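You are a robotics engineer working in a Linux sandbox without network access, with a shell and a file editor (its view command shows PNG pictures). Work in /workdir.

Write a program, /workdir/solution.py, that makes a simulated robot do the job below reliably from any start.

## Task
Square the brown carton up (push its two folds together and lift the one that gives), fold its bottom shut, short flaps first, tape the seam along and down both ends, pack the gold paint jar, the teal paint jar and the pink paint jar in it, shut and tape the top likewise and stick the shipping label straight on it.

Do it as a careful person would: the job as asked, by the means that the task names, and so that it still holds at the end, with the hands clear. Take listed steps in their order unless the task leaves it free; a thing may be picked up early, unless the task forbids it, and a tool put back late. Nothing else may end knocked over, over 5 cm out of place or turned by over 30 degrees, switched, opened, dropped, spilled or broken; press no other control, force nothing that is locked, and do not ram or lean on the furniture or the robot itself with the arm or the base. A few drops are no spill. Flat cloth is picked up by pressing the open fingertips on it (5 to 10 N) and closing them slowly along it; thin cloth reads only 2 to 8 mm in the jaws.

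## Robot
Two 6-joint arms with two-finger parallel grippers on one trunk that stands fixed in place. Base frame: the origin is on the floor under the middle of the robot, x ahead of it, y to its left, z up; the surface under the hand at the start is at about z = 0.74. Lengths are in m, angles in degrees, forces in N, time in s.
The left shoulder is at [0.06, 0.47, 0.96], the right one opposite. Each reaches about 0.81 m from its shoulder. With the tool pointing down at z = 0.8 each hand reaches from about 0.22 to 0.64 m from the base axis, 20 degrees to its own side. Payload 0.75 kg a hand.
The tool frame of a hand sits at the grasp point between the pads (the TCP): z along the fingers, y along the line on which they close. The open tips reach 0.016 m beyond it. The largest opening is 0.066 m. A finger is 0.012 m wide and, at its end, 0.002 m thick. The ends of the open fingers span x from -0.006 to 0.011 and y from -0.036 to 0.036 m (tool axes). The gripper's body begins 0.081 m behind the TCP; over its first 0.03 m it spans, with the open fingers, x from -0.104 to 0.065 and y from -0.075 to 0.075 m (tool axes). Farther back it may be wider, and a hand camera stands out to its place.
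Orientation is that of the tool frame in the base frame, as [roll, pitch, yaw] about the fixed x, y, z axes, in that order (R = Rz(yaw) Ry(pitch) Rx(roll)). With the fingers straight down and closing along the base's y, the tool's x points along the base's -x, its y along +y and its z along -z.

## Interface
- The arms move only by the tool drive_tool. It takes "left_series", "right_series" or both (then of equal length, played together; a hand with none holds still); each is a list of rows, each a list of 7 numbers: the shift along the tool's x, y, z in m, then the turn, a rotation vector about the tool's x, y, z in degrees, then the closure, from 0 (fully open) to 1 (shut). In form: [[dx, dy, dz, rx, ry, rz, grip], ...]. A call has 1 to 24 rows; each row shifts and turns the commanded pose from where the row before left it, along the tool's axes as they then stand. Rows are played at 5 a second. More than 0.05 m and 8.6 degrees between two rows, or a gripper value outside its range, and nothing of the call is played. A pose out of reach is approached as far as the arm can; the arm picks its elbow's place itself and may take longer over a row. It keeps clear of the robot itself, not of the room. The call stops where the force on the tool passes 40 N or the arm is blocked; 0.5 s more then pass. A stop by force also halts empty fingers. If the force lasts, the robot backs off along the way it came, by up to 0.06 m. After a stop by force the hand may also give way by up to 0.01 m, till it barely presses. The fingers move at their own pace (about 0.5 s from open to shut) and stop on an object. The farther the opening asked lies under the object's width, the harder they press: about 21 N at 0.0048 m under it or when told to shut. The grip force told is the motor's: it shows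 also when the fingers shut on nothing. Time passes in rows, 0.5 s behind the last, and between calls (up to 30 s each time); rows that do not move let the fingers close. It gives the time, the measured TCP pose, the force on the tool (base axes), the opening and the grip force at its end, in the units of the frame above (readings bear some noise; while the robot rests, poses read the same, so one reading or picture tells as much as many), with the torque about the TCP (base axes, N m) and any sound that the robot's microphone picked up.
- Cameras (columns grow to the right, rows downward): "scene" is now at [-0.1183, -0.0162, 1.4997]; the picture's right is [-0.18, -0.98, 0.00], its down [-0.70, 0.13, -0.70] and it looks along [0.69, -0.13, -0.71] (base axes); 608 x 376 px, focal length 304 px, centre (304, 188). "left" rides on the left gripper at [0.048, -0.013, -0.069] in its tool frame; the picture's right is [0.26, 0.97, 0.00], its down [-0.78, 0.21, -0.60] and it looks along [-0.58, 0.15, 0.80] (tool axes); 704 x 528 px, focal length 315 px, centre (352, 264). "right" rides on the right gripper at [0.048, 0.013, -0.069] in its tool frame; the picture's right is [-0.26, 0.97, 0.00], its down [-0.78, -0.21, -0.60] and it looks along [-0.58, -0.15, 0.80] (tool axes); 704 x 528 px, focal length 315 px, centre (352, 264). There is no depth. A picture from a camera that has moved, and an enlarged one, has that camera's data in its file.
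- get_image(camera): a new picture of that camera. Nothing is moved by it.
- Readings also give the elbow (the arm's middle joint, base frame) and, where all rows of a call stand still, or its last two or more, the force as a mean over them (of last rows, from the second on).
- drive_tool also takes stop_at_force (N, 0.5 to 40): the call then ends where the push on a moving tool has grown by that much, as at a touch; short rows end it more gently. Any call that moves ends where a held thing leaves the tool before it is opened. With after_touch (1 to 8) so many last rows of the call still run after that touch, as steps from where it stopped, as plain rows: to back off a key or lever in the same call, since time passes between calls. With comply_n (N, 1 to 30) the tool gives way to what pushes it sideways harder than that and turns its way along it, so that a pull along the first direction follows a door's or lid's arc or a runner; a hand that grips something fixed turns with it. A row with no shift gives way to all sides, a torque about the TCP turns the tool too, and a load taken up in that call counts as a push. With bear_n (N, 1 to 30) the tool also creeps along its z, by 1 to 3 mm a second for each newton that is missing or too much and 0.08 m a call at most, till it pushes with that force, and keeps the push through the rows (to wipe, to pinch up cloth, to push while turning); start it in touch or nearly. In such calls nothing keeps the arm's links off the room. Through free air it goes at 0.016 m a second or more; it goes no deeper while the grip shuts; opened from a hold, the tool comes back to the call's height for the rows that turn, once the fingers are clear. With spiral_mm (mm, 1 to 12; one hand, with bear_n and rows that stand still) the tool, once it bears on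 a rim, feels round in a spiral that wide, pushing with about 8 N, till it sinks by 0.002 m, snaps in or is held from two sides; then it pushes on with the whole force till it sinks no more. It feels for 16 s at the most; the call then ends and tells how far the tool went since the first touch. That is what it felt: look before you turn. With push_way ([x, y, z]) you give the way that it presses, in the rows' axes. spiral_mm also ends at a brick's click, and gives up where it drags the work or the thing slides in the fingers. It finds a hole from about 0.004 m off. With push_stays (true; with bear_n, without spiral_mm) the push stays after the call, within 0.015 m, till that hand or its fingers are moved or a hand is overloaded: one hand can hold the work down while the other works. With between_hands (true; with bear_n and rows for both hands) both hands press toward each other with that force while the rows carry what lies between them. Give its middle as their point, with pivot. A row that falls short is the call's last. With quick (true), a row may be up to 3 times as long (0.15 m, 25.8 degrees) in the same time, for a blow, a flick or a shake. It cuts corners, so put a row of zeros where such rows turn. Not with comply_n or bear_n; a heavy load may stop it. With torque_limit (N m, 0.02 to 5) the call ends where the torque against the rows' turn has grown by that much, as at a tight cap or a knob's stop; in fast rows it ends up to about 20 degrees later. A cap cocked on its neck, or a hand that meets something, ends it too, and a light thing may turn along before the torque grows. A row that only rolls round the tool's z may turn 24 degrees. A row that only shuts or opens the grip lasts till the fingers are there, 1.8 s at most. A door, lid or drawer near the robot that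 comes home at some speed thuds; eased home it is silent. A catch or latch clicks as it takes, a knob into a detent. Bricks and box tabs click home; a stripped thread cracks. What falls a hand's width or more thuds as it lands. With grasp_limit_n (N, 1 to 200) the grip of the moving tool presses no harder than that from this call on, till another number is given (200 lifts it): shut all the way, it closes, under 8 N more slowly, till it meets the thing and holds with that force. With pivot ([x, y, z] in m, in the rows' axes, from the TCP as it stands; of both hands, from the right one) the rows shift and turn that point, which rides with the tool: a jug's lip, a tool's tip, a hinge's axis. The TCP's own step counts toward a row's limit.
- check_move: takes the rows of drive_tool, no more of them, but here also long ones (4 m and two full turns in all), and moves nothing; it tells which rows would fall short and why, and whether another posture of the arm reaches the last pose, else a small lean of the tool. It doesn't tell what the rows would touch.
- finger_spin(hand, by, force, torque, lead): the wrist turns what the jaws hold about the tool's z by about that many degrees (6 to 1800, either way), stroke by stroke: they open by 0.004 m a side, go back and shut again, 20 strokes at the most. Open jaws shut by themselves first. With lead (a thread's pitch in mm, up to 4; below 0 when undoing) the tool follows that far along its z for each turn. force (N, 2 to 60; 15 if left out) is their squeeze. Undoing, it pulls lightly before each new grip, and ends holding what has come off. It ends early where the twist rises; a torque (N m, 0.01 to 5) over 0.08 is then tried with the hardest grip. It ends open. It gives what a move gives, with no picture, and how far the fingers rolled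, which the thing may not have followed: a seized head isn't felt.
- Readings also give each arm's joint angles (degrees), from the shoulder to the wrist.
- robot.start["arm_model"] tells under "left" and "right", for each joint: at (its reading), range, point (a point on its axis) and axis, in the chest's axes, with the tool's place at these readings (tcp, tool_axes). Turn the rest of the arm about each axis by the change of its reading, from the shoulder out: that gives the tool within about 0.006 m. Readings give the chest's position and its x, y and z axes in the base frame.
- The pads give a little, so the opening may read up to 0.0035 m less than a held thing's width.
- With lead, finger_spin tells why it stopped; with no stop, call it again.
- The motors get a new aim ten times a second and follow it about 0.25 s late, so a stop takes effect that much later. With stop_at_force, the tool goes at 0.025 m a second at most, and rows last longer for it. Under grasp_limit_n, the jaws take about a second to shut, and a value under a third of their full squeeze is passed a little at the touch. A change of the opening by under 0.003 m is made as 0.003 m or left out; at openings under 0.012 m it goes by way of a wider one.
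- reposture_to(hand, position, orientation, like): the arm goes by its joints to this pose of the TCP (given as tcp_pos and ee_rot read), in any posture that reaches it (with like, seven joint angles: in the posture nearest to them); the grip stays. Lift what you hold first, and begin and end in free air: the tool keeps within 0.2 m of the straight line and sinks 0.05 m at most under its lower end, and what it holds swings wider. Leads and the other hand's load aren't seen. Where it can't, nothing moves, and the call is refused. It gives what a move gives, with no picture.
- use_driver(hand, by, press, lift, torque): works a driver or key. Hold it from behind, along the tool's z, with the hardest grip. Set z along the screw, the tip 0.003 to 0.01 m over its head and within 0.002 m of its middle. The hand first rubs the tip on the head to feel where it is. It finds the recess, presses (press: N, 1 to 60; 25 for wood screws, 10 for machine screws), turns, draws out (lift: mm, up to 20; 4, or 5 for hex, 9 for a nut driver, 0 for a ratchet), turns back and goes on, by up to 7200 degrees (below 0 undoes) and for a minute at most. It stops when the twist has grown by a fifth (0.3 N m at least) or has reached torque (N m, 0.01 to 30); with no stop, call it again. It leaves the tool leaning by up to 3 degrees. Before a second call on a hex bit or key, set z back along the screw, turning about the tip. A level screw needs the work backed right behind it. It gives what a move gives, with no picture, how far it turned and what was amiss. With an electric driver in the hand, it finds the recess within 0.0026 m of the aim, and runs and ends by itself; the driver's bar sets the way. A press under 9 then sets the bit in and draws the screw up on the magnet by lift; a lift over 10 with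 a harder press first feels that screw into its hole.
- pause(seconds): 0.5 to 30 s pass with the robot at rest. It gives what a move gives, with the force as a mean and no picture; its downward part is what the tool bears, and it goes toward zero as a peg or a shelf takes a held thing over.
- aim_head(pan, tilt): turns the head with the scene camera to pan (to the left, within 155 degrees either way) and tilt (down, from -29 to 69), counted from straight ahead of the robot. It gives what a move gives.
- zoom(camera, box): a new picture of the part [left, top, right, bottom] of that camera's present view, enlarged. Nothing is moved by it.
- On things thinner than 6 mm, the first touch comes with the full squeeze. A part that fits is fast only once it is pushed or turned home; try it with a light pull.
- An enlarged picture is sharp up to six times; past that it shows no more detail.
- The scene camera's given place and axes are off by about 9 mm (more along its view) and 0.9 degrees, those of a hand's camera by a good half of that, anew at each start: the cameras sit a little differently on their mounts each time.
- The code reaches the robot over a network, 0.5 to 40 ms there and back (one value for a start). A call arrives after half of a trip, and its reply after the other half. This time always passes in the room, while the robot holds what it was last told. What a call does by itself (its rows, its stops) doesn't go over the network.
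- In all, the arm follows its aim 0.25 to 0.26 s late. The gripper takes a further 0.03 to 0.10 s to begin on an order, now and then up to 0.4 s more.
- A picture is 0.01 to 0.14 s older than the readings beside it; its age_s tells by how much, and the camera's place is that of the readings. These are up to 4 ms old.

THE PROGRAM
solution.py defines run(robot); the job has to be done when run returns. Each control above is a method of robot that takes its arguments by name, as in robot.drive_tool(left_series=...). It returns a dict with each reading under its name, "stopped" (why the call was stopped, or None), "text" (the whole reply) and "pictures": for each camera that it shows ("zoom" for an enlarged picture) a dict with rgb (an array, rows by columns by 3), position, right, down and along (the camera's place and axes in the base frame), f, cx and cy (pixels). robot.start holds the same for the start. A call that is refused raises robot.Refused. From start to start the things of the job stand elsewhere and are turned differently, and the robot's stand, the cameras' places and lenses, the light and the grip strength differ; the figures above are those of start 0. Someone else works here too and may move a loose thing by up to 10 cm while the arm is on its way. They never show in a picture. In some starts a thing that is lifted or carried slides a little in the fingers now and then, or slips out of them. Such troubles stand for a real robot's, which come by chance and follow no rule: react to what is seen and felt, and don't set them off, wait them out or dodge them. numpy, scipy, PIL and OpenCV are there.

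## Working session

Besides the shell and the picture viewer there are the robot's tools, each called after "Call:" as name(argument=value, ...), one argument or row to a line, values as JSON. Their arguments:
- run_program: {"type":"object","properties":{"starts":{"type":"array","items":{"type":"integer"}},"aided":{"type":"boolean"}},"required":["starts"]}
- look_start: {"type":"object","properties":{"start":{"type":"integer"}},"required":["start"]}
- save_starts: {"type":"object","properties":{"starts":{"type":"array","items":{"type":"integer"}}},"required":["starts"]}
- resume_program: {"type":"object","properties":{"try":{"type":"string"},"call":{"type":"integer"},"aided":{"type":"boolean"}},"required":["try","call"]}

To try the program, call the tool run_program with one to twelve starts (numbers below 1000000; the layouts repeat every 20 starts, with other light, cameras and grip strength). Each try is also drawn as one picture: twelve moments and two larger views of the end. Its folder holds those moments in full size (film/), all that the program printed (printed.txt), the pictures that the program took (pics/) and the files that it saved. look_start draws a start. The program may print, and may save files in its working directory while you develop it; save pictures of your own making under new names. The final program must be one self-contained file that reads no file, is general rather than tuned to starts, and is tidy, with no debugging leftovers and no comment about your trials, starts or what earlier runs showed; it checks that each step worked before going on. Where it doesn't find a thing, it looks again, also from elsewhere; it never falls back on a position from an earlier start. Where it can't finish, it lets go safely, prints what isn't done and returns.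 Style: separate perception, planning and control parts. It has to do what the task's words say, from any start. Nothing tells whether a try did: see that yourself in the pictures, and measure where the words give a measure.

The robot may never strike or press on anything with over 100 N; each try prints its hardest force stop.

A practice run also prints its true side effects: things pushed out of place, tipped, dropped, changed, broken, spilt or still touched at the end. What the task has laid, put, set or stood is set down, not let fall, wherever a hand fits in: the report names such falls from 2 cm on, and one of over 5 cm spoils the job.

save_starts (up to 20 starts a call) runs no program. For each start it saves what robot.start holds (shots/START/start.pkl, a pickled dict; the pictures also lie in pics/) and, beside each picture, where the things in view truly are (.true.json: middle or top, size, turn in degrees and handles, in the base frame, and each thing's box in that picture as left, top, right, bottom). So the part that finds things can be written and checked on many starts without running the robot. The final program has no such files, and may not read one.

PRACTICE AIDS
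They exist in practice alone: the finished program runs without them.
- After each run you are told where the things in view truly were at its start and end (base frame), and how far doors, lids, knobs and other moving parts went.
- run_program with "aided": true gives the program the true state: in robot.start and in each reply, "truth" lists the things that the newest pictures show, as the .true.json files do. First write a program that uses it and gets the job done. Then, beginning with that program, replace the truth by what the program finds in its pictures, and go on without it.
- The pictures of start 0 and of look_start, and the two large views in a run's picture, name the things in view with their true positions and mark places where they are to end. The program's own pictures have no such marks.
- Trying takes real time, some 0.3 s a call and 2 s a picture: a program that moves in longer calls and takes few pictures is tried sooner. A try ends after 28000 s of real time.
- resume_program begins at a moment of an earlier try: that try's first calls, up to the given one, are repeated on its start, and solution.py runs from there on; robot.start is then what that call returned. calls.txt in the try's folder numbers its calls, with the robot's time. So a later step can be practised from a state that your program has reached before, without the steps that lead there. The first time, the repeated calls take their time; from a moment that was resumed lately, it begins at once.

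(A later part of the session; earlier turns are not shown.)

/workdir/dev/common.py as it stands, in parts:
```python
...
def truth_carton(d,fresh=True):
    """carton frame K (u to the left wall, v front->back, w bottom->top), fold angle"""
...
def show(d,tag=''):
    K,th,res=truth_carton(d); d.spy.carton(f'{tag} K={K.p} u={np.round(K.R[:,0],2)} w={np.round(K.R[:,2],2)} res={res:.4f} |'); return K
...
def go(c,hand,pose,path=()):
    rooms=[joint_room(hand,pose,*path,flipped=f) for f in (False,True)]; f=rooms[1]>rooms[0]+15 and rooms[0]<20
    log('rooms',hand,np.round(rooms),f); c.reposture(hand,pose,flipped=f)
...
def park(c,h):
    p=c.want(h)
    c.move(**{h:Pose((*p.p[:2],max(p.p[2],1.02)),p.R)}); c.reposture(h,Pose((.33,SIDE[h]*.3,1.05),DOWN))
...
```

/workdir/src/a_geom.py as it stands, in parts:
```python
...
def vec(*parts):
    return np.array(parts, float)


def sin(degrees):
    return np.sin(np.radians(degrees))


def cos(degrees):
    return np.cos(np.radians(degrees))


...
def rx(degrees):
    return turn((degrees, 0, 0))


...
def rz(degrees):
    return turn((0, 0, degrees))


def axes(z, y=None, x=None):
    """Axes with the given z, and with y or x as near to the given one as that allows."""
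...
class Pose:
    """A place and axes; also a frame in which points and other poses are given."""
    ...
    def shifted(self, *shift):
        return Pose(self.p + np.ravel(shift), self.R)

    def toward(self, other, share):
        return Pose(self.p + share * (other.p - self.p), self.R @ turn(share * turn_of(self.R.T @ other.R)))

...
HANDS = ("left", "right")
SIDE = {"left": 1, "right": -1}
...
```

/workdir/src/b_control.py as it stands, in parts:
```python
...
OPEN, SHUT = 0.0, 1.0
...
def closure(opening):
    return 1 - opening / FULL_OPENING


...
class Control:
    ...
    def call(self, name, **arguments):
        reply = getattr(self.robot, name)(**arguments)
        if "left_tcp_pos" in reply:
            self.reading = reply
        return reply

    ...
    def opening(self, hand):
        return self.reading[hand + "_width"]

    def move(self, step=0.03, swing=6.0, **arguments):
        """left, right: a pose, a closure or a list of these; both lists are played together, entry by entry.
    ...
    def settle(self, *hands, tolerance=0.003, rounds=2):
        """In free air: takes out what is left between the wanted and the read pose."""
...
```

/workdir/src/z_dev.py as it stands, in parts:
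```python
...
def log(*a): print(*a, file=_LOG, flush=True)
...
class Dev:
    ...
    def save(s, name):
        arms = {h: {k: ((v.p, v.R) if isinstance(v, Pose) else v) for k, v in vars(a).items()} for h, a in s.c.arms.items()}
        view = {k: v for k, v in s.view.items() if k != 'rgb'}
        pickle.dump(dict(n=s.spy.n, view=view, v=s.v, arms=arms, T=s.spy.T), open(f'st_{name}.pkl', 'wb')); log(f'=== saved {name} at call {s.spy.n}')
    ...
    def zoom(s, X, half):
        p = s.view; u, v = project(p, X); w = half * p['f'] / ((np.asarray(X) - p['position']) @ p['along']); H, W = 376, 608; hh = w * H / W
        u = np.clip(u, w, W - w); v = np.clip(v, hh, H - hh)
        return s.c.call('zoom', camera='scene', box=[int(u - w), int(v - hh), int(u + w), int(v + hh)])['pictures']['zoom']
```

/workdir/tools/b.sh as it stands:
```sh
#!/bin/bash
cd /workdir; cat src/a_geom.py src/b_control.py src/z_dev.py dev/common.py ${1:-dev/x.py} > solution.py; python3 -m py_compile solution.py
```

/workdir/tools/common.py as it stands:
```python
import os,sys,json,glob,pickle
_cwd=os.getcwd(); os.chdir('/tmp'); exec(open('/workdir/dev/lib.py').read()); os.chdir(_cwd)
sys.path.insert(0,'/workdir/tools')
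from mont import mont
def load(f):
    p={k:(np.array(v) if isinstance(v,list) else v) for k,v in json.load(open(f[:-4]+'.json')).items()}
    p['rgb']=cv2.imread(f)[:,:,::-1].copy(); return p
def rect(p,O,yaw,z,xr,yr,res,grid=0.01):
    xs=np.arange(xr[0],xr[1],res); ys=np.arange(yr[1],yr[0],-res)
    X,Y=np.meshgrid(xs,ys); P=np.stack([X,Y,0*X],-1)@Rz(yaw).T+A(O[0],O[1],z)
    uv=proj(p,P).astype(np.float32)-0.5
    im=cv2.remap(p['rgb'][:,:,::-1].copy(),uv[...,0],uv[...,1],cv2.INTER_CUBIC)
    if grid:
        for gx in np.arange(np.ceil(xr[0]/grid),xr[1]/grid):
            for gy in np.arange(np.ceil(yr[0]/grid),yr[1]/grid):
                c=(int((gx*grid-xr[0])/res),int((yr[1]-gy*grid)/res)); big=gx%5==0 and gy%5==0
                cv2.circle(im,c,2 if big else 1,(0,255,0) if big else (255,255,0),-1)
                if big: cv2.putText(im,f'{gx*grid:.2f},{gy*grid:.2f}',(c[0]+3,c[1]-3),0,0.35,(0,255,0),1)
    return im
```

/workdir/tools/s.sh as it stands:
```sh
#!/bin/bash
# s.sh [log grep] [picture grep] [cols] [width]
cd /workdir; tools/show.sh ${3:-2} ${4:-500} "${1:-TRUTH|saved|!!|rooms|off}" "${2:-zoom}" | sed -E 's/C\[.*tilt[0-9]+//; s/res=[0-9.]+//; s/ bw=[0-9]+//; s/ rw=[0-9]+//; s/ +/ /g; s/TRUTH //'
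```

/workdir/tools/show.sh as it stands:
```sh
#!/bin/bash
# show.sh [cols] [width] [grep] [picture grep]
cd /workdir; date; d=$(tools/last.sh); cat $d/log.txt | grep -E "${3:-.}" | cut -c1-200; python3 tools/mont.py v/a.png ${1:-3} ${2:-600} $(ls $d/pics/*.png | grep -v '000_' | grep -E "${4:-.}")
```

View /workdir/v/a.png

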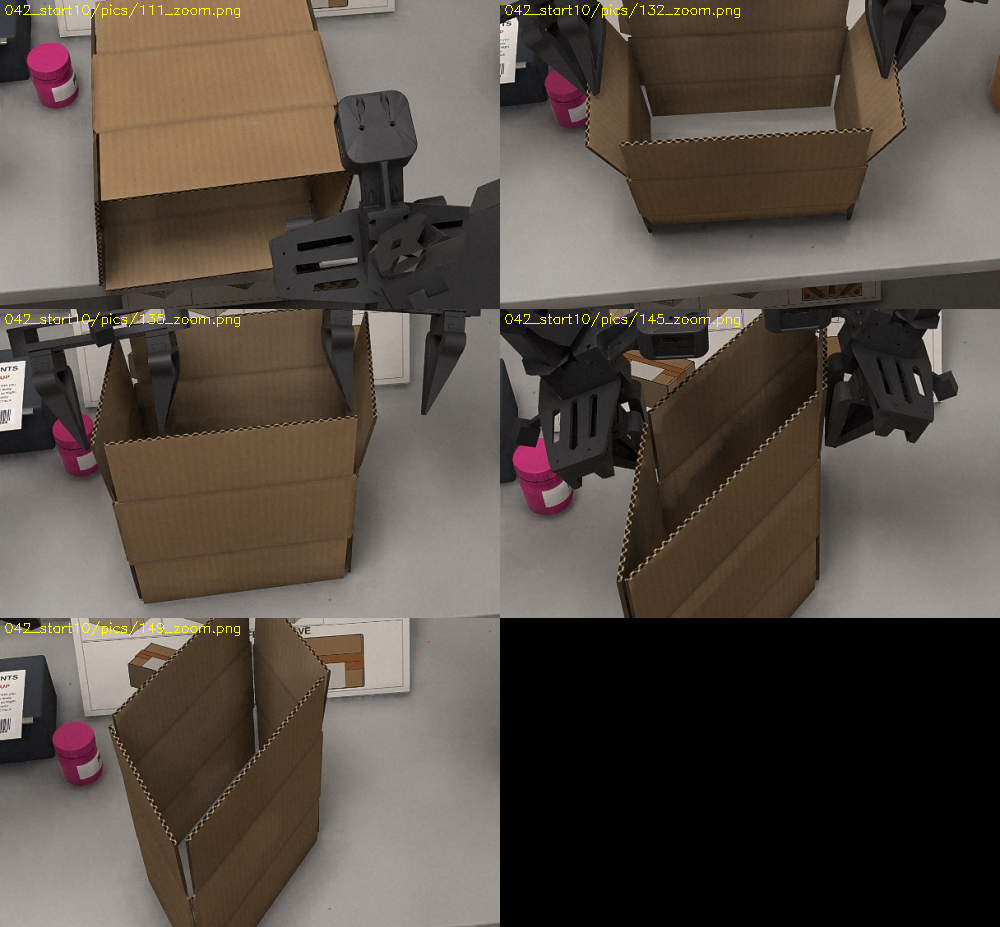

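```bash
cd /workdir
cat >> dev/common.py <<'E'
def rim_frame(K,end=-1,near=0):
    """origin: middle of the rim, x along the seam (the way nearest to the azimuth given), z up"""
    x=K.R[:,0]*np.sign(K.R[:,0]@rz(near)[:,0]); return Pose(K@(0,0,end*.048),axes(end*K.R[:,2],x=x))
def long_grip(h,U,out=0,back=0,along=0,phi=0,deep=.02,shear=0):
    s=SIDE[h]; z=vec(sin(phi),0,-cos(phi))
    return U@Pose((along+s*.075*sin(shear),s*(.075*cos(shear)+.0017),0),rx(-s*out))@Pose(vec(0,0,.075-deep)-back*z,axes(z,y=(0,1,0)))
def shear_of(d,U):
    K,th,_=truth_carton(d); return (th-90)*np.sign(K.R[:,0]@U.R[:,0])*np.sign(K.R[:,1]@U.R[:,1])
E
cat > dev/x.py <<'E'
def run(robot):
    d=Dev(robot,'/workdir/runs/042_start10/st_tumbled.pkl'); c=d.c
    park(c,'left'); park(c,'right')
    K=show(d,'start'); U=rim_frame(K,near=-90); U2=Pose((.42,-.04,U.p[2]),np.eye(3)); sh=shear_of(d,U); log('shear',sh)
    G=lambda h,U,out,back=0,sh=sh:long_grip(h,U,out,back,shear=sh)
    go(c,'right',G('right',U,0,.07),[G('right',U.toward(U2,t),25*t) for t in (0,.5,1)])
    c.move(right=[closure(.05),G('right',U,0,.04)]); c.settle('right'); c.move(right=[G('right',U,0),SHUT],step=.01); show(d,'pinched')
    c.move(right=[G('right',U.toward(U2,t).shifted(0,0,.012),0) for t in np.linspace(0,1,7)]+[G('right',U2,0)],step=.015); show(d,'yawed')
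    c.move(right=[G('right',U2,t) for t in (15,30)],step=.01); K=show(d,'splayed'); d.zoom(K.p,.25)
    U=rim_frame(K); sh=shear_of(d,U)
    go(c,'left',G('left',U,15,.07,sh)); c.move(left=[closure(.05),G('left',U,15,.04,sh)]); c.settle('left'); c.move(left=[G('left',U,15,0,sh),SHUT],step=.01); show(d,'left pinched')
    c.move(**{h:G(h,U2,30,0,sh) for h in HANDS},step=.008); show(d,'both 30'); d.save('held')
    way=-np.sign(sh)
    for top in (20,35):
        c.move(**{h:[G(h,U2,30,0,way*t) for t in np.linspace(0,top,4)] for h in HANDS},step=.008); show(d,f'shear {top}')
        c.move(**{h:[G(h,U2,30,0,way*t) for t in np.linspace(top,0,4)] for h in HANDS},step=.008); show(d,f'back')
        c.move(right=closure(.04)); show(d,'RES right open'); c.move(right=SHUT)
    c.move(right=[G('right',U2,t,0,0) for t in (45,60,75)],step=.01); show(d,'right 75'); c.call('pause',seconds=1); d.zoom(K.p,.25)
    c.move(right=[G('right',U2,t,0,0) for t in (60,45)]+[closure(.05),G('right',U2,45,.06,0)],step=.01); show(d,'RES right off'); d.zoom(K.p,.25); d.save('squared')
E
tools/b.sh
```

```text
(no output)
```

Call:
resume_program(
  try="runs/042_start10",
  call=104,
  aided=true,
)

```text
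start 10: the program crashed; ended at 190 s after 4 calls; force stops 0; side effects: none; picture: runs/043_start10/film.png
truly, at the start (base frame, m): brown carton middle [0.402, 0.021, 0.742], turned -88.0 degrees; gold paint jar middle [0.402, 0.213, 0.772], turned -104.0 degrees; brown carton inside top [0.36, 0.02, 0.818], turned -88.0 degrees; teal paint jar middle [0.441, 0.288, 0.772], turned -21.0 degrees; pink paint jar middle [0.544, 0.166, 0.772], turned 41.0 degrees; shipping label middle [0.601, 0.278, 0.815], turned -87.0 degrees; brown carton back bottom flap middle [0.32, -0.131, 0.751], turned to 0.0 degrees (shut 90.0, open 0.0); brown carton back wall middle [0.406, -0.129, 0.751], turned to 178.0 degrees (shut 90.0, open 0.0); brown carton front bottom flap middle [0.316, 0.019, 0.742], turned to 0.0 degrees (shut 90.0, open 0.0); brown carton left bottom flap middle [0.319, 0.054, 0.748], turned to 0.0 degrees (shut 90.0, open 0.0); brown carton left wall middle [0.401, 0.056, 0.748], turned to 2.0 degrees (shut 90.0, open 0.0); brown carton back top flap middle [0.492, -0.127, 0.751], turned to 0.0 degrees (shut 90.0, open 0.0); brown carton front top flap middle [0.488, 0.023, 0.742], turned to 0.0 degrees (shut 90.0, open 0.0); brown carton left top flap middle [0.484, 0.058, 0.748], turned to 0.0 degrees (shut 90.0, open 0.0); purple t-shirt middle [0.449, 0.453, 0.761], its own corners (two of the hem, then the upper outer ends) [[0.406, 0.445, 0.745], [0.392, 0.472, 0.742], [0.435, 0.408, 0.741], [0.392, 0.527, 0.741]], the middle of its top edge [0.488, 0.442, 0.746], 27% lying open; label feeder middle [0.627, 0.279, 0.777], turned -87.0 degrees
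truly, at the end (base frame, m): brown carton middle [0.354, -0.001, 0.864], turned -87.0 degrees; gold paint jar middle [0.337, 0.337, 0.772], turned -93.0 degrees; brown carton inside top [0.431, 0.003, 0.906], turned -87.0 degrees; teal paint jar middle [0.502, 0.326, 0.772], turned -21.0 degrees; pink paint jar middle [0.554, 0.181, 0.772], turned 31.0 degrees; shipping label middle [0.601, 0.278, 0.815], turned -87.0 degrees; brown carton right bottom flap middle [0.435, -0.126, 0.946], turned to -8.7 degrees (shut 90.0, open 0.0); brown carton left bottom flap middle [0.425, 0.107, 0.946], turned to -4.8 degrees (shut 90.0, open 0.0); brown carton right wall middle [0.436, -0.12, 0.864], turned to 81.2 degrees (shut 90.0, open 0.0); brown carton left wall middle [0.425, 0.103, 0.864], turned to 81.2 degrees (shut 90.0, open 0.0); brown carton front bottom flap middle [0.355, -0.001, 0.95], turned to 1.2 degrees (shut 90.0, open 0.0); brown carton right top flap middle [0.436, -0.121, 0.782], turned to -1.3 degrees (shut 90.0, open 0.0); brown carton left top flap middle [0.425, 0.103, 0.782], turned to 1.1 degrees (shut 90.0, open 0.0); purple t-shirt middle [0.449, 0.453, 0.761], its own corners (two of the hem, then the upper outer ends) [[0.406, 0.445, 0.745], [0.392, 0.472, 0.742], [0.435, 0.408, 0.741], [0.392, 0.527, 0.741]], the middle of its top edge [0.488, 0.442, 0.746], 27% lying open; brown carton back bottom flap middle [0.507, -0.016, 0.95], turned to 0.1 degrees (shut 90.0, open 0.0); red tape gun middle [0.489, -0.407, 0.769], turned 4.0 degrees
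truly, parts that move: brown carton back bottom flap turns from 90 (shut) to 0 (open) degrees: 0 at the start, 0 to 0.1 on the way, 0.1 at the end; brown carton back wall turns from 90 (shut) to 0 (open) degrees: 178 at the start, 89.7 to 178 on the way, 98.8 at the end; brown carton front bottom flap turns from 90 (shut) to 0 (open) degrees: 0 at the start, 0 to 1.3 on the way, 1.2 at the end; brown carton left bottom flap turns from 90 (shut) to 0 (open) degrees: 0 at the start, -17.9 to 0 on the way, -4.8 at the end; brown carton left wall turns from 90 (shut) to 0 (open) degrees: 2 at the start, 2 to 90.3 on the way, 81.2 at the end; brown carton back top flap turns from 90 (shut) to 0 (open) degrees: 0 at the start, 0 to 0.5 on the way, 0.5 at the end; brown carton front top flap turns from 90 (shut) to 0 (open) degrees: 0 at the start, 0 to 12.4 on the way, 1.3 at the end; brown carton left top flap turns from 90 (shut) to 0 (open) degrees: 0 at the start, 0 to 1.2 on the way, 1.1 at the end
Traceback (most recent call last):
  File "solution.py", line 438, in run
    go(c,'right',G('right',U,0,.07),[G('right',U.toward(U2,t),25*t) for t in (0,.5,1)])
    ~~^^^^^^^^^^^^^^^^^^^^^^^^^^^^^^^^^^^^^^^^^^^^^^^^^^^^^^^^^^^^^^^^^^^^^^^^^^^^^^^^^
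  File "solution.py", line 384, in go
    log('rooms',hand,np.round(rooms),f); c.reposture(hand,pose,flipped=f)
                                         ~~~~~~~~~~~^^^^^^^^^^^^^^^^^^^^^
  File "solution.py", line 279, in reposture
    like = np.insert(flip_wrist(joints) if flipped else joints, 2, 0)
IndexError: index 2 is out of bounds for axis 0 with size 1
```

```bash
cd /workdir; tools/s.sh 'TRUTH|saved|!!|rooms|off|shear|Error|Trouble' zoom 3 400
```

```text
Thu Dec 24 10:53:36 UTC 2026
 !! None ['left hand out of reach, approached as far as the arm can: row 2 (row 2: joint 5 at its end (1 is at the shoulder); short by 0.005 m and 0.0 degrees)']
 start K=[ 0.4305 -0.0085 0.864 ] u=[-0.05 1. -0. ] w=[-0. -0. -1.] | fbf=1 lbf=-5 ltf=1 lw=81 rbf=-9 rtf=-1
shear 8.799999999999997
rooms right [-99. -99.] Falsels: cannot access '/workdir/runs/043_start10/pics/*.png': No such file or directory
Traceback (most recent call last):
  File "/workdir/tools/mont.py", line 17, in <module>
    mont(sys.argv[4:],sys.argv[1],int(sys.argv[2]),int(sys.argv[3]))
    ~~~~^^^^^^^^^^^^^^^^^^^^^^^^^^^^^^^^^^^^^^^^^^^^^^^^^^^^^^^^^^^^
  File "/workdir/tools/mont.py", line 12, in mont
    h=max(i.shape[0] for i in ims)
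ValueError: max() iterable argument is empty
```

View /workdir/v/a.png

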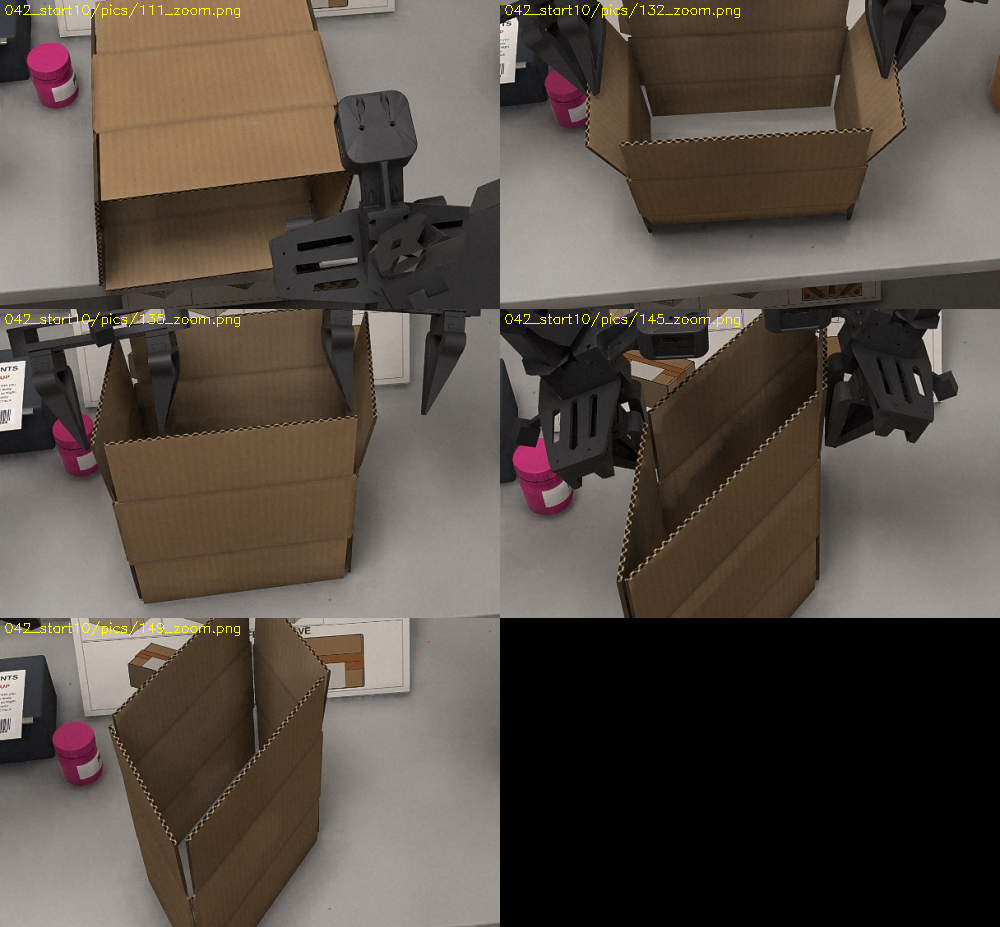

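```bash
cd /workdir; cat > tools/dry.py <<'E'
"""dry.py [state.pkl]: runs solution.py on a kinematic stub (static truth); prints low joint rooms"""
import sys,os,pickle,runpy,numpy as np
from scipy.spatial.transform import Rotation as Ro
os.makedirs('/tmp/dry',exist_ok=True); os.chdir('/tmp/dry')
S=runpy.run_path('/workdir/solution.py'); Pose=S['Pose']
class Fake:
    class Refused(Exception): pass
    def __init__(s,st):
        s.T=list(st['T'].values()); s.P={h:Pose(*st['arms'][h]['want']) for h in S['HANDS']}; s.g={h:0 for h in s.P}; s.n=0; s.f={h:False for h in s.P}
        s.view=dict(st['view'],rgb=np.zeros((376,608,3),np.uint8)); s.start=s.r()
    def r(s):
        o=dict(time_s=0,stopped=None,text='',truth=s.T,pictures={k:s.view for k in('scene','left','right','zoom')})
        for h,P in s.P.items(): o.update({h+'_tcp_pos':list(P.p),h+'_ee_rot':list(Ro.from_matrix(P.R).as_euler('xyz',degrees=True)),h+'_ft_force':[0,0,0],h+'_ft_torque':[0,0,0],h+'_width':max(.004,.066*(1-s.g[h])),h+'_gripper_force':20*s.g[h]})
        return o
    def __getattr__(s,name):
        def f(**k):
            s.n+=1
            if name=='drive_tool':
                for h in s.P:
                    path=[]
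                    for r in k.get(h+'_series',[]): s.P[h]=s.P[h]@Pose(r[:3],S['turn'](r[3:6])); s.g[h]=r[6]; path.append(s.P[h])
                    if path:
                        room=S['joint_room'](h,*path,flipped=s.f[h])
                        if room<10: print('call',s.n,h,'room',round(room),np.round(path[-1].p,3),S['joints_for'](h,path[-1]))
            if name=='reposture_to':
                s.P[k['hand']]=Pose(k['position'],Ro.from_euler('xyz',k['orientation'],degrees=True).as_matrix()); s.f[k['hand']]=k['like'][5]<0
                if s.f[k['hand']]: print('call',s.n,'flipped',k['hand'])
            return s.r()
        return f
import re
st=sys.argv[1] if len(sys.argv)>1 else re.findall(r"Dev\(robot,'([^']+)'",open('/workdir/solution.py').read())[-1]
R=Fake(pickle.load(open(st,'rb'))); S['run'](R); print('dry ok',R.n,'calls')
E
python3 - <<'E'
s=open('dev/x.py').read()
s=s.replace("G('right',U,0,.07),[G('right',U.toward(U2,t),25*t) for t in (0,.5,1)])","G('right',U,20,.05),[G('right',U.toward(U2,t),20) for t in (0,.5,1)])")
s=s.replace("G('right',U,0,.04)]); c.settle('right'); c.move(right=[G('right',U,0),SHUT]","G('right',U,20,.04)]); c.settle('right'); c.move(right=[G('right',U,20),SHUT]")
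s=s.replace(".shifted(0,0,.012),0) for t in np.linspace(0,1,7)]+[G('right',U2,0)]",".shifted(0,0,.012),20) for t in np.linspace(0,1,7)]+[G('right',U2,20)]")
s=s.replace("for t in (15,30)]","for t in (30,)]").replace("U=rim_frame(K); sh=shear_of(d,U)\n    go(c,'left',G('left',U,15,.07,sh))","U=rim_frame(K) if abs(K.R[0,0])>.8 else U2; sh=shear_of(d,U)\n    go(c,'left',G('left',U,25,.06,sh))").replace("U,15,","U,25,")
s=s.replace("U2=Pose((.42,-.04,U.p[2])","U2=Pose((.38,-.03,U.p[2])")
open('dev/x.py','w').write(s)
E
tools/b.sh; python3 tools/dry.py; grep rooms /tmp/dry/log.txt
```

```text
call 1 left room -99 [0.42  0.109 1.02 ] None
call 3 right room -99 [ 0.42  -0.149  1.02 ] None
dry ok 27 calls
rooms right [ 11. -22.] False
rooms left [54. 15.] False
```

Call:
resume_program(
  try="runs/042_start10",
  call=104,
  aided=true,
)

```text
start 10: the program ran to its end; ended at 232 s after 29 calls; force stops 0; side effects: order carton left bottom is still touched; picture: runs/044_start10/film.png
truly, at the start (base frame, m): brown carton middle [0.402, 0.021, 0.742], turned -88.0 degrees; gold paint jar middle [0.402, 0.213, 0.772], turned -104.0 degrees; brown carton inside top [0.36, 0.02, 0.818], turned -88.0 degrees; teal paint jar middle [0.441, 0.288, 0.772], turned -21.0 degrees; pink paint jar middle [0.544, 0.166, 0.772], turned 41.0 degrees; shipping label middle [0.601, 0.278, 0.815], turned -87.0 degrees; brown carton back bottom flap middle [0.32, -0.131, 0.751], turned to 0.0 degrees (shut 90.0, open 0.0); brown carton back wall middle [0.406, -0.129, 0.751], turned to 178.0 degrees (shut 90.0, open 0.0); brown carton front bottom flap middle [0.316, 0.019, 0.742], turned to 0.0 degrees (shut 90.0, open 0.0); brown carton left bottom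 flap middle [0.319, 0.054, 0.748], turned to 0.0 degrees (shut 90.0, open 0.0); brown carton left wall middle [0.401, 0.056, 0.748], turned to 2.0 degrees (shut 90.0, open 0.0); brown carton back top flap middle [0.492, -0.127, 0.751], turned to 0.0 degrees (shut 90.0, open 0.0); brown carton front top flap middle [0.488, 0.023, 0.742], turned to 0.0 degrees (shut 90.0, open 0.0); brown carton left top flap middle [0.484, 0.058, 0.748], turned to 0.0 degrees (shut 90.0, open 0.0); purple t-shirt middle [0.449, 0.453, 0.761], its own corners (two of the hem, then the upper outer ends) [[0.406, 0.445, 0.745], [0.392, 0.472, 0.742], [0.435, 0.408, 0.741], [0.392, 0.527, 0.741]], the middle of its top edge [0.488, 0.442, 0.746], 27% lying open; label feeder middle [0.627, 0.279, 0.777], turned -87.0 degrees
truly, at the end (base frame, m): brown carton middle [0.339, 0.016, 0.864], turned -92.0 degrees; gold paint jar middle [0.337, 0.337, 0.772], turned -93.0 degrees; brown carton inside top [0.416, 0.013, 0.906], turned -92.0 degrees; teal paint jar middle [0.502, 0.326, 0.772], turned -21.0 degrees; pink paint jar middle [0.554, 0.181, 0.772], turned 31.0 degrees; shipping label middle [0.601, 0.278, 0.815], turned -87.0 degrees; brown carton left bottom flap middle [0.42, 0.09, 0.915], turned to 79.9 degrees (shut 90.0, open 0.0); brown carton front bottom flap middle [0.338, 0.016, 0.95], turned to -1.5 degrees (shut 90.0, open 0.0); brown carton left wall middle [0.42, 0.128, 0.864], turned to 92.2 degrees (shut 90.0, open 0.0); brown carton right bottom flap middle [0.412, -0.1, 0.946], turned to -6.5 degrees (shut 90.0, open 0.0); brown carton back bottom flap middle [0.493, 0.017, 0.95], turned to 0.1 degrees (shut 90.0, open 0.0); brown carton back wall middle [0.493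, 0.017, 0.864], turned to 87.8 degrees (shut 90.0, open 0.0); brown carton right wall middle [0.412, -0.096, 0.864], turned to 92.2 degrees (shut 90.0, open 0.0); brown carton left top flap middle [0.42, 0.127, 0.782], turned to 1.0 degrees (shut 90.0, open 0.0); brown carton front top flap middle [0.339, 0.016, 0.778], turned to 0.2 degrees (shut 90.0, open 0.0); brown carton back top flap middle [0.492, 0.017, 0.778], turned to 1.2 degrees (shut 90.0, open 0.0)
truly, parts that move: brown carton back bottom flap turns from 90 (shut) to 0 (open) degrees: 0 at the start, 0 to 0.1 on the way, 0.1 at the end; brown carton back wall turns from 90 (shut) to 0 (open) degrees: 178 at the start, 87.8 to 178 on the way, 87.8 at the end; brown carton front bottom flap turns from 90 (shut) to 0 (open) degrees: 0 at the start, -1.5 to 1.5 on the way, -1.5 at the end; brown carton left bottom flap turns from 90 (shut) to 0 (open) degrees: 0 at the start, -4.8 to 82.3 on the way, 79.9 at the end; brown carton left wall turns from 90 (shut) to 0 (open) degrees: 2 at the start, 2 to 92.2 on the way, 92.2 at the end; brown carton back top flap turns from 90 (shut) to 0 (open) degrees: 0 at the start, 0 to 1.7 on the way, 1.2 at the end; brown carton front top flap turns from 90 (shut) to 0 (open) degrees: 0 at the start, 0 to 2.1 on the way, 0.2 at the end; brown carton left top flap turns from 90 (shut) to 0 (open) degrees: 0 at the start, 0 to 1.1 on the way, 1 at the end
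```

```bash
cd /workdir; tools/s.sh 'TRUTH|saved|!!|rooms|off|shear|Error|Trouble' zoom 3 400
```

```text
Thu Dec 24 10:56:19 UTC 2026
 !! None ['left hand out of reach, approached as far as the arm can: row 2 (row 2: joint 5 at its end (1 is at the shoulder); short by 0.005 m and 0.0 degrees)']
 start K=[ 0.4305 -0.0085 0.864 ] u=[-0.05 1. 0. ] w=[-0. -0. -1.] | fbf=1 lbf=-5 ltf=1 lw=81 rbf=-9 rtf=-1
shear 8.799999999999997
rooms right [ 19. -22.] False
 pinched K=[ 0.4402 -0.0075 0.864 ] u=[-0.05 1. 0. ] w=[-0. 0. -1.] | fbf=2 lbf=-5 ltf=1 lw=81 rbf=-9 rtf=-1
 yawed K=[ 0.4447 -0.0088 0.864 ] u=[-0.08 1. -0. ] w=[-0. -0. -1.] | btf=2 fbf=1 lbf=-5 lw=80 rbf=-9 rtf=-1
 splayed K=[ 0.446 -0.009 0.864] u=[-0.1 0.99 0. ] w=[-0. 0. -1.] | btf=2 fbf=1 lbf=-5 lw=80 rbf=-9 rtf=-1
rooms left [53. 15.] False
 left pinched K=[0.4273 0.0107 0.864 ] u=[ 0.1 0.99 -0. ] w=[ 0. -0. -1.] | fbf=-2 ftf=1 lbf=80 ltf=1 lw=87 rbf=-9 rtf=-1
 both 30 K=[0.4261 0.0145 0.864 ] u=[ 0.09 1. -0. ] w=[ 0. -0. -1.] | fbf=-2 ftf=1 lbf=82 ltf=1 lw=87 rbf=-9 rtf=-1
=== saved held at call 120
 shear 20 K=[0.4005 0.0121 0.8743] u=[ 0.08 1. -0. ] w=[ 0.16 -0.01 -0.99] | fbf=-2 ftf=2 lbf=82 ltf=1 lw=87 rbf=-9 rtf=-1
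 back K=[0.419 0.0126 0.8655] u=[ 0.07 1. -0. ] w=[ 0.02 -0. -1. ] | fbf=-2 ftf=2 lbf=80 ltf=1 lw=87 rbf=-9 rtf=-1
 RES right open K=[0.4195 0.0134 0.8653] u=[ 0.07 1. -0. ] w=[ 0.02 -0. -1. ] | fbf=-2 ftf=2 lbf=80 ltf=1 lw=87 rbf=-8 rtf=-1 rw=
 shear 35 K=[0.3892 0.0076 0.8725] u=[-0.04 1. 0. ] w=[ 0.13 0.01 -0.99] | fbf=-2 ftf=2 lbf=82 ltf=1 lw=87 rbf=-7 rtf=-1
 back K=[0.415 0.0163 0.864 ] u=[0.03 1. 0. ] w=[ 0. 0. -1.] | btf=1 fbf=-2 lbf=80 ltf=1 lw=92 rbf=-6 rtf=-1
 RES right open K=[0.4152 0.0163 0.864 ] u=[0.03 1. 0. ] w=[ 0. 0. -1.] | btf=1 fbf=-2 lbf=80 ltf=1 lw=92 rbf=-6 rtf=-1
 right 75 K=[0.4158 0.0163 0.864 ] u=[0.03 1. 0. ] w=[-0. 0. -1.] | btf=1 fbf=-2 lbf=80 ltf=1 lw=92 rbf=-6 rtf=-1
 RES right off K=[0.416 0.0163 0.864 ] u=[0.03 1. 0. ] w=[ 0. 0. -1.] | btf=1 fbf=-2 lbf=80 ltf=1 lw=92 rbf=-6
=== saved squared at call 133
```

View /workdir/v/a.png

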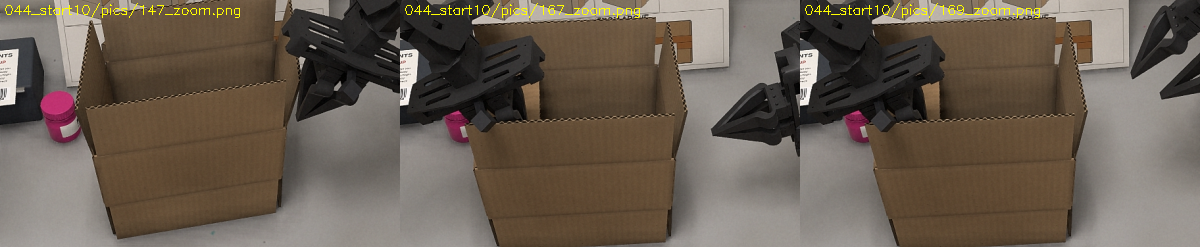

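```bash
cd /workdir; python3 - <<'E'
s=open('dev/common.py').read()
a=s.index('def long_grip'); b=s.index('def shear_of')
s=s[:a]+'''def long_grip(h,U,out=0,back=0,along=0,phi=0,deep=.02,shear=0,tilt=None):
    s=SIDE[h]; z=vec(sin(phi),0,-cos(phi)); tilt=out if tilt is None else tilt
    edge=Pose((along+s*.075*sin(shear),s*(.075*cos(shear)+.0017),0),rx(-s*out))@Pose((0,0,.075),rx(-s*(tilt-out)))
    return U@edge@Pose(vec(0,0,-deep)-back*z,axes(z,y=(0,1,0)))
def take_long(d,h,U,out,tilt,path=(),**k):
    c=d.c; G=lambda o,back=0:long_grip(h,U,o,back,tilt=tilt,**k)
    go(c,h,G(out,.065),path); c.move(**{h:[OPEN,G(out,.045)]}); c.settle(h); c.move(**{h:[G(out),SHUT]},step=.01); show(d,f'{h} pinched w={c.opening(h)}')
'''+s[b:]
open('dev/common.py','w').write(s)
E
cat > dev/x.py <<'E'
def run(robot):
    d=Dev(robot,'/workdir/runs/042_start10/st_tumbled.pkl'); c=d.c
    park(c,'left'); park(c,'right')
    K=show(d,'start'); U=rim_frame(K,near=-90); U2=Pose((.38,-.03,U.p[2]),np.eye(3)); sh=shear_of(d,U)
    G=lambda h,U,out,back=0,sh=sh:long_grip(h,U,out,back,shear=sh)
    take_long(d,'right',U,0,15,[G('right',U.toward(U2,t),15) for t in (0,.5,1)],shear=sh)
    c.move(right=[G('right',U.toward(U2,t).shifted(0,0,.015),15) for t in np.linspace(0,1,7)]+[G('right',U2,15)],step=.015); K=show(d,'yawed')
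    if abs(K.R[0,0])<.8 and d.spy.reading_ok(): return
    c.move(right=[G('right',U2,t) for t in (30,)],step=.01); K=show(d,'splayed'); d.zoom(K.p,.25)
    U=rim_frame(K) if abs(K.R[0,0])>.8 else U2; sh=shear_of(d,U)
    take_long(d,'left',U,0,25,shear=sh)
    c.move(**{h:G(h,U2,30,0,sh) for h in HANDS},step=.008); show(d,'both 30'); d.save('held')
    way=-np.sign(sh)
    for top in (20,35):
        c.move(**{h:[G(h,U2,30,0,way*t) for t in np.linspace(0,top,4)] for h in HANDS},step=.008); show(d,f'shear {top}')
        c.move(**{h:[G(h,U2,30,0,way*t) for t in np.linspace(top,0,4)] for h in HANDS},step=.008); show(d,f'back')
        c.move(right=closure(.03)); show(d,'RES right open'); c.move(right=SHUT)
    c.move(right=[G('right',U2,t,0,0) for t in (45,60,75)],step=.01); show(d,'right 75'); c.call('pause',seconds=1); d.zoom(K.p,.25)
    c.move(right=[G('right',U2,t,0,0) for t in (60,45)]+[closure(.05),G('right',U2,45,.06,0)],step=.01); show(d,'RES right off'); d.zoom(K.p,.25); d.save('squared')
E
sed -i 's/ and d.spy.reading_ok()/ and robot.start["text"]/' dev/x.py; tools/b.sh; python3 tools/dry.py; grep rooms /tmp/dry/log.txt
```

```text
call 1 left room -99 [0.42  0.109 1.02 ] None
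call 3 right room -99 [ 0.42  -0.149  1.02 ] None
dry ok 27 calls
rooms right [ 16. -17.] False
rooms left [49. 14.] False
```

Call:
resume_program(
  try="runs/042_start10",
  call=104,
  aided=true,
)

```text
start 10: the program crashed; ended at 203 s after 10 calls; force stops 0; side effects: order carton front bottom is still touched; picture: runs/045_start10/film.png
truly, at the start (base frame, m): brown carton middle [0.402, 0.021, 0.742], turned -88.0 degrees; gold paint jar middle [0.402, 0.213, 0.772], turned -104.0 degrees; brown carton inside top [0.36, 0.02, 0.818], turned -88.0 degrees; teal paint jar middle [0.441, 0.288, 0.772], turned -21.0 degrees; pink paint jar middle [0.544, 0.166, 0.772], turned 41.0 degrees; shipping label middle [0.601, 0.278, 0.815], turned -87.0 degrees; brown carton back bottom flap middle [0.32, -0.131, 0.751], turned to 0.0 degrees (shut 90.0, open 0.0); brown carton back wall middle [0.406, -0.129, 0.751], turned to 178.0 degrees (shut 90.0, open 0.0); brown carton front bottom flap middle [0.316, 0.019, 0.742], turned to 0.0 degrees (shut 90.0, open 0.0); brown carton left bottom flap middle [0.319, 0.054, 0.748], turned to 0.0 degrees (shut 90.0, open 0.0); brown carton left wall middle [0.401, 0.056, 0.748], turned to 2.0 degrees (shut 90.0, open 0.0); brown carton back top flap middle [0.492, -0.127, 0.751], turned to 0.0 degrees (shut 90.0, open 0.0); brown carton front top flap middle [0.488, 0.023, 0.742], turned to 0.0 degrees (shut 90.0, open 0.0); brown carton left top flap middle [0.484, 0.058, 0.748], turned to 0.0 degrees (shut 90.0, open 0.0); purple t-shirt middle [0.449, 0.453, 0.761], its own corners (two of the hem, then the upper outer ends) [[0.406, 0.445, 0.745], [0.392, 0.472, 0.742], [0.435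, 0.408, 0.741], [0.392, 0.527, 0.741]], the middle of its top edge [0.488, 0.442, 0.746], 27% lying open; label feeder middle [0.627, 0.279, 0.777], turned -87.0 degrees
truly, at the end (base frame, m): brown carton middle [0.375, -0.087, 0.864], turned 0.0 degrees; gold paint jar middle [0.337, 0.337, 0.772], turned -93.0 degrees; brown carton inside top [0.373, -0.033, 0.932], turned 0.0 degrees; teal paint jar middle [0.502, 0.326, 0.772], turned -21.0 degrees; pink paint jar middle [0.554, 0.181, 0.772], turned 31.0 degrees; shipping label middle [0.601, 0.278, 0.815], turned -87.0 degrees; brown carton front bottom flap middle [0.374, -0.123, 0.942], turned to -4.8 degrees (shut 90.0, open 0.0); brown carton left bottom flap middle [0.27, -0.049, 0.968], turned to -4.8 degrees (shut 90.0, open 0.0); brown carton right bottom flap middle [0.502, -0.049, 0.97], turned to -8.7 degrees (shut 90.0, open 0.0); brown carton back bottom flap middle [0.395, 0.02, 1.002], turned to 0.1 degrees (shut 90.0, open 0.0); brown carton left wall middle [0.274, -0.018, 0.892], turned to 81.1 degrees (shut 90.0, open 0.0); brown carton right wall middle [0.497, -0.017, 0.894], turned to 81.1 degrees (shut 90.0, open 0.0); brown carton front top flap middle [0.376, -0.054, 0.784], turned to 0.1 degrees (shut 90.0, open 0.0); brown carton back wall middle [0.396, 0.053, 0.922], turned to 98.9 degrees (shut 90.0, open 0.0); brown carton left top flap middle [0.275, 0.014, 0.816], turned to 1.1 degrees (shut 90.0, open 0.0); brown carton right top flap middle [0.499, 0.015, 0.818], turned to -1.3 degrees (shut 90.0, open 0.0)
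truly, parts that move: brown carton back bottom flap turns from 90 (shut) to 0 (open) degrees: 0 at the start, 0 to 0.1 on the way, 0.1 at the end; brown carton back wall turns from 90 (shut) to 0 (open) degrees: 178 at the start, 98.8 to 178 on the way, 98.9 at the end; brown carton front bottom flap turns from 90 (shut) to 0 (open) degrees: 0 at the start, -4.8 to 1.2 on the way, -4.8 at the end; brown carton left bottom flap turns from 90 (shut) to 0 (open) degrees: 0 at the start, -4.8 to 0 on the way, -4.8 at the end; brown carton left wall turns from 90 (shut) to 0 (open) degrees: 2 at the start, 2 to 81.2 on the way, 81.1 at the end; brown carton back top flap turns from 90 (shut) to 0 (open) degrees: 0 at the start, 0 to 0.5 on the way, 0.5 at the end; brown carton front top flap turns from 90 (shut) to 0 (open) degrees: 0 at the start, 0 to 1.3 on the way, 0.1 at the end; brown carton left top flap turns from 90 (shut) to 0 (open) degrees: 0 at the start, 0 to 1.1 on the way, 1.1 at the end
Traceback (most recent call last):
  File "solution.py", line 447, in run
    take_long(d,'left',U,0,25,shear=sh)
    ~~~~~~~~~^^^^^^^^^^^^^^^^^^^^^^^^^^
  File "solution.py", line 434, in take_long
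    go(c,h,G(out,.065),path); c.move(**{h:[OPEN,G(out,.045)]}); c.settle(h); c.move(**{h:[G(out),SHUT]},step=.01); show(d,f'{h} pinched w={c.opening(h)}')
    ~~^^^^^^^^^^^^^^^^^^^^^^
  File "solution.py", line 384, in go
    log('rooms',hand,np.round(rooms),f); c.reposture(hand,pose,flipped=f)
                                         ~~~~~~~~~~~^^^^^^^^^^^^^^^^^^^^^
  File "solution.py", line 279, in reposture
    like = np.insert(flip_wrist(joints) if flipped else joints, 2, 0)
IndexError: index 2 is out of bounds for axis 0 with size 1
```

```bash
cd /workdir; tools/s.sh 'TRUTH|saved|!!|rooms|off|shear|Error|Trouble' zoom 3 400
```

```text
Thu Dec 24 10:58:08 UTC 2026
 !! None ['left hand out of reach, approached as far as the arm can: row 2 (row 2: joint 5 at its end (1 is at the shoulder); short by 0.005 m and 0.0 degrees)']
 start K=[ 0.4305 -0.0085 0.864 ] u=[-0.05 1. 0. ] w=[-0. -0. -1.] | fbf=1 lbf=-5 ltf=1 lw=81 rbf=-9 rtf=-1
rooms right [ 23. -17.] False
 right pinched w=0.0025 K=[ 0.4551 -0.0084 0.8807] u=[-0.04 1. -0. ] w=[ 0.21 0.01 -0.98] | fbf=-3 lbf=-5 ltf=1 lw=81 rbf=-9 rtf=-1 r
 yawed K=[ 0.3888 -0.0206 0.878 ] u=[-1. 0.01 -0.03] w=[ 0.03 0.17 -0.98] | fbf=-3 lbf=-5 ltf=1 lw=81 rbf=-9 rtf=-1
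 splayed K=[ 0.3855 -0.0173 0.893 ] u=[-1. -0.01 -0.01] w=[ 0.01 0.38 -0.92] | fbf=-5 lbf=-5 ltf=1 lw=81 rbf=-9 rtf=-1
rooms left [-99. -99.] False
```

View /workdir/v/a.png

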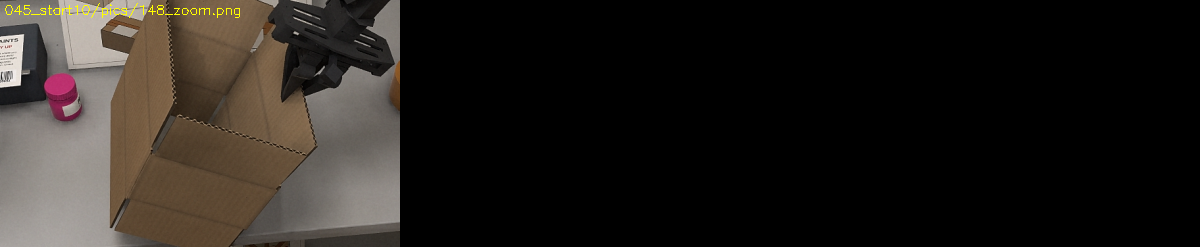

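```bash
cd /workdir
sed -i "s/\[G('right',U2,t) for t in (30,)\]/G('right',U2,2)/" dev/x.py; tools/b.sh; python3 tools/dry.py; grep rooms /tmp/dry/log.txt
```

```text
call 1 left room -99 [0.42  0.109 1.02 ] None
call 3 right room -99 [ 0.42  -0.149  1.02 ] None
dry ok 27 calls
rooms right [ 16. -17.] False
rooms left [49. 14.] False
```

Call:
resume_program(
  try="runs/042_start10",
  call=104,
  aided=true,
)

```text
start 10: the program ran to its end; ended at 233 s after 27 calls; force stops 0; side effects: order carton back bottom is still touched; picture: runs/046_start10/film.png
truly, at the start (base frame, m): brown carton middle [0.402, 0.021, 0.742], turned -88.0 degrees; gold paint jar middle [0.402, 0.213, 0.772], turned -104.0 degrees; brown carton inside top [0.36, 0.02, 0.818], turned -88.0 degrees; teal paint jar middle [0.441, 0.288, 0.772], turned -21.0 degrees; pink paint jar middle [0.544, 0.166, 0.772], turned 41.0 degrees; shipping label middle [0.601, 0.278, 0.815], turned -87.0 degrees; brown carton back bottom flap middle [0.32, -0.131, 0.751], turned to 0.0 degrees (shut 90.0, open 0.0); brown carton back wall middle [0.406, -0.129, 0.751], turned to 178.0 degrees (shut 90.0, open 0.0); brown carton front bottom flap middle [0.316, 0.019, 0.742], turned to 0.0 degrees (shut 90.0, open 0.0); brown carton left bottom flap middle [0.319, 0.054, 0.748], turned to 0.0 degrees (shut 90.0, open 0.0); brown carton left wall middle [0.401, 0.056, 0.748], turned to 2.0 degrees (shut 90.0, open 0.0); brown carton back top flap middle [0.492, -0.127, 0.751], turned to 0.0 degrees (shut 90.0, open 0.0); brown carton front top flap middle [0.488, 0.023, 0.742], turned to 0.0 degrees (shut 90.0, open 0.0); brown carton left top flap middle [0.484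, 0.058, 0.748], turned to 0.0 degrees (shut 90.0, open 0.0); purple t-shirt middle [0.449, 0.453, 0.761], its own corners (two of the hem, then the upper outer ends) [[0.406, 0.445, 0.745], [0.392, 0.472, 0.742], [0.435, 0.408, 0.741], [0.392, 0.527, 0.741]], the middle of its top edge [0.488, 0.442, 0.746], 27% lying open; label feeder middle [0.627, 0.279, 0.777], turned -87.0 degrees
truly, at the end (base frame, m): brown carton middle [0.354, -0.108, 0.87], turned -4.0 degrees; gold paint jar middle [0.337, 0.337, 0.772], turned -93.0 degrees; brown carton inside top [0.36, -0.03, 0.909], turned -4.0 degrees; teal paint jar middle [0.502, 0.326, 0.772], turned -21.0 degrees; pink paint jar middle [0.554, 0.181, 0.772], turned 31.0 degrees; shipping label middle [0.601, 0.278, 0.815], turned -87.0 degrees; brown carton back bottom flap middle [0.378, 0.061, 0.947], turned to -22.2 degrees (shut 90.0, open 0.0); brown carton front bottom flap middle [0.352, -0.129, 0.948], turned to -38.6 degrees (shut 90.0, open 0.0); brown carton back wall middle [0.377, 0.044, 0.864], turned to 94.2 degrees (shut 90.0, open 0.0); brown carton right bottom flap middle [0.483, -0.039, 0.949], turned to -8.7 degrees (shut 90.0, open 0.0); brown carton left bottom flap middle [0.251, -0.02, 0.949], turned to -4.7 degrees (shut 90.0, open 0.0); brown carton right wall middle [0.477, -0.041, 0.867], turned to 85.8 degrees (shut 90.0, open 0.0); brown carton left wall middle [0.254, -0.023, 0.867], turned to 85.8 degrees (shut 90.0, open 0.0); brown carton back top flap middle [0.376, 0.042, 0.778], turned to -1.8 degrees (shut 90.0, open 0.0); brown carton front top flap middle [0.354, -0.112, 0.783], turned to -0.7 degrees (shut 90.0, open 0.0); brown carton right top flap middle [0.477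, -0.044, 0.784], turned to -1.3 degrees (shut 90.0, open 0.0)
truly, parts that move: brown carton back bottom flap turns from 90 (shut) to 0 (open) degrees: 0 at the start, -24.2 to 0.1 on the way, -22.2 at the end; brown carton back wall turns from 90 (shut) to 0 (open) degrees: 178 at the start, 54.7 to 178 on the way, 94.2 at the end; brown carton front bottom flap turns from 90 (shut) to 0 (open) degrees: 0 at the start, -74.1 to 8.6 on the way, -38.6 at the end; brown carton left bottom flap turns from 90 (shut) to 0 (open) degrees: 0 at the start, -4.8 to 0 on the way, -4.7 at the end; brown carton left wall turns from 90 (shut) to 0 (open) degrees: 2 at the start, 2 to 125.3 on the way, 85.8 at the end; brown carton back top flap turns from 90 (shut) to 0 (open) degrees: 0 at the start, -1.8 to 0.9 on the way, -1.8 at the end; brown carton front top flap turns from 90 (shut) to 0 (open) degrees: 0 at the start, -1 to 5 on the way, -0.7 at the end; brown carton left top flap turns from 90 (shut) to 0 (open) degrees: 0 at the start, 0 to 1.1 on the way, 1 at the end
```

```bash
cd /workdir; tools/s.sh 'TRUTH|saved|!!|rooms|off|shear|Error|Trouble' zoom 3 400
```

```text
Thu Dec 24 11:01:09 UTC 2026
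 !! None ['left hand out of reach, approached as far as the arm can: row 2 (row 2: joint 5 at its end (1 is at the shoulder); short by 0.005 m and 0.0 degrees)']
 start K=[ 0.4305 -0.0085 0.864 ] u=[-0.05 1. 0. ] w=[-0. -0. -1.] | fbf=1 lbf=-5 ltf=1 lw=81 rbf=-9 rtf=-1
rooms right [ 23. -17.] False
 right pinched w=0.0025 K=[ 0.4552 -0.0079 0.8809] u=[-0.05 1. 0. ] w=[ 0.21 0.01 -0.98] | fbf=-3 lbf=-5 ltf=1 lw=81 rbf=-9 rtf=-1 r
 yawed K=[ 0.3905 -0.0212 0.8785] u=[-1. 0.01 -0.04] w=[ 0.04 0.17 -0.98] | fbf=-3 lbf=-5 ltf=1 lw=81 rbf=-9 rtf=-1
 splayed K=[ 0.392 -0.0189 0.875 ] u=[-1. 0.02 -0.03] w=[ 0.03 0.13 -0.99] | fbf=4 ftf=2 lbf=-5 ltf=1 lw=81 rbf=-9 rtf=-1
rooms left [42. 6.] False
 left pinched w=0.009 K=[ 0.3967 -0.0313 0.8711] u=[-1. 0.05 -0.01] w=[ 0.02 0.1 -0.99] | bbf=-6 fbf=9 ftf=5 lbf=-5 ltf=1 lw=80 r
 both 30 K=[ 0.382 -0.0303 0.864 ] u=[-1. 0.03 0. ] w=[-0. -0. -1.] | bbf=-23 fbf=-24 ftf=2 lbf=-5 ltf=1 lw=86 rbf=-9
=== saved held at call 118
 shear 20 K=[ 0.3812 -0.0279 0.864 ] u=[-1. 0.01 0. ] w=[-0. 0. -1.] | bbf=-23 fbf=-24 lbf=-5 ltf=1 lw=111 rbf=-9
 back K=[ 0.3815 -0.0316 0.864 ] u=[-1. 0.03 -0. ] w=[ 0. 0. -1.] | bbf=-23 fbf=-25 lbf=-5 ltf=1 lw=96 rbf=-9
 RES right open K=[ 0.3815 -0.0327 0.865 ] u=[-1. 0.04 -0. ] w=[-0. -0.01 -1. ] | bbf=-23 btf=-1 fbf=-15 lbf=-5 ltf=1 lw=96 rbf=
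 shear 35 K=[ 0.3808 -0.0287 0.864 ] u=[-1. 0.01 -0. ] w=[ 0. 0. -1.] | bbf=-24 fbf=-24 ftf=-1 lbf=-5 ltf=1 lw=125 rbf=-9
 back K=[ 0.381 -0.0322 0.864 ] u=[-1. 0.04 0. ] w=[-0. -0. -1.] | bbf=-24 fbf=-25 lbf=-5 ltf=1 lw=97 rbf=-9
 RES right open K=[ 0.38 -0.0326 0.8647] u=[-1. 0.04 -0. ] w=[ 0. -0.01 -1. ] | bbf=-24 btf=-1 fbf=-15 lbf=-5 ltf=1 lw=96 rbf=
 right 75 K=[ 0.3805 -0.031 0.864 ] u=[-1. 0.04 0. ] w=[-0. -0. -1.] | bbf=-24 btf=1 fbf=-74 lbf=-5 lw=96 rbf=-9 rtf=-1
 RES right off K=[ 0.3654 -0.032 0.867 ] u=[-1. 0.08 0. ] w=[-0. -0.04 -1. ] | bbf=-22 btf=-2 fbf=-39 lbf=-5 lw=86 rbf=-9 rtf=-
=== saved squared at call 131
```

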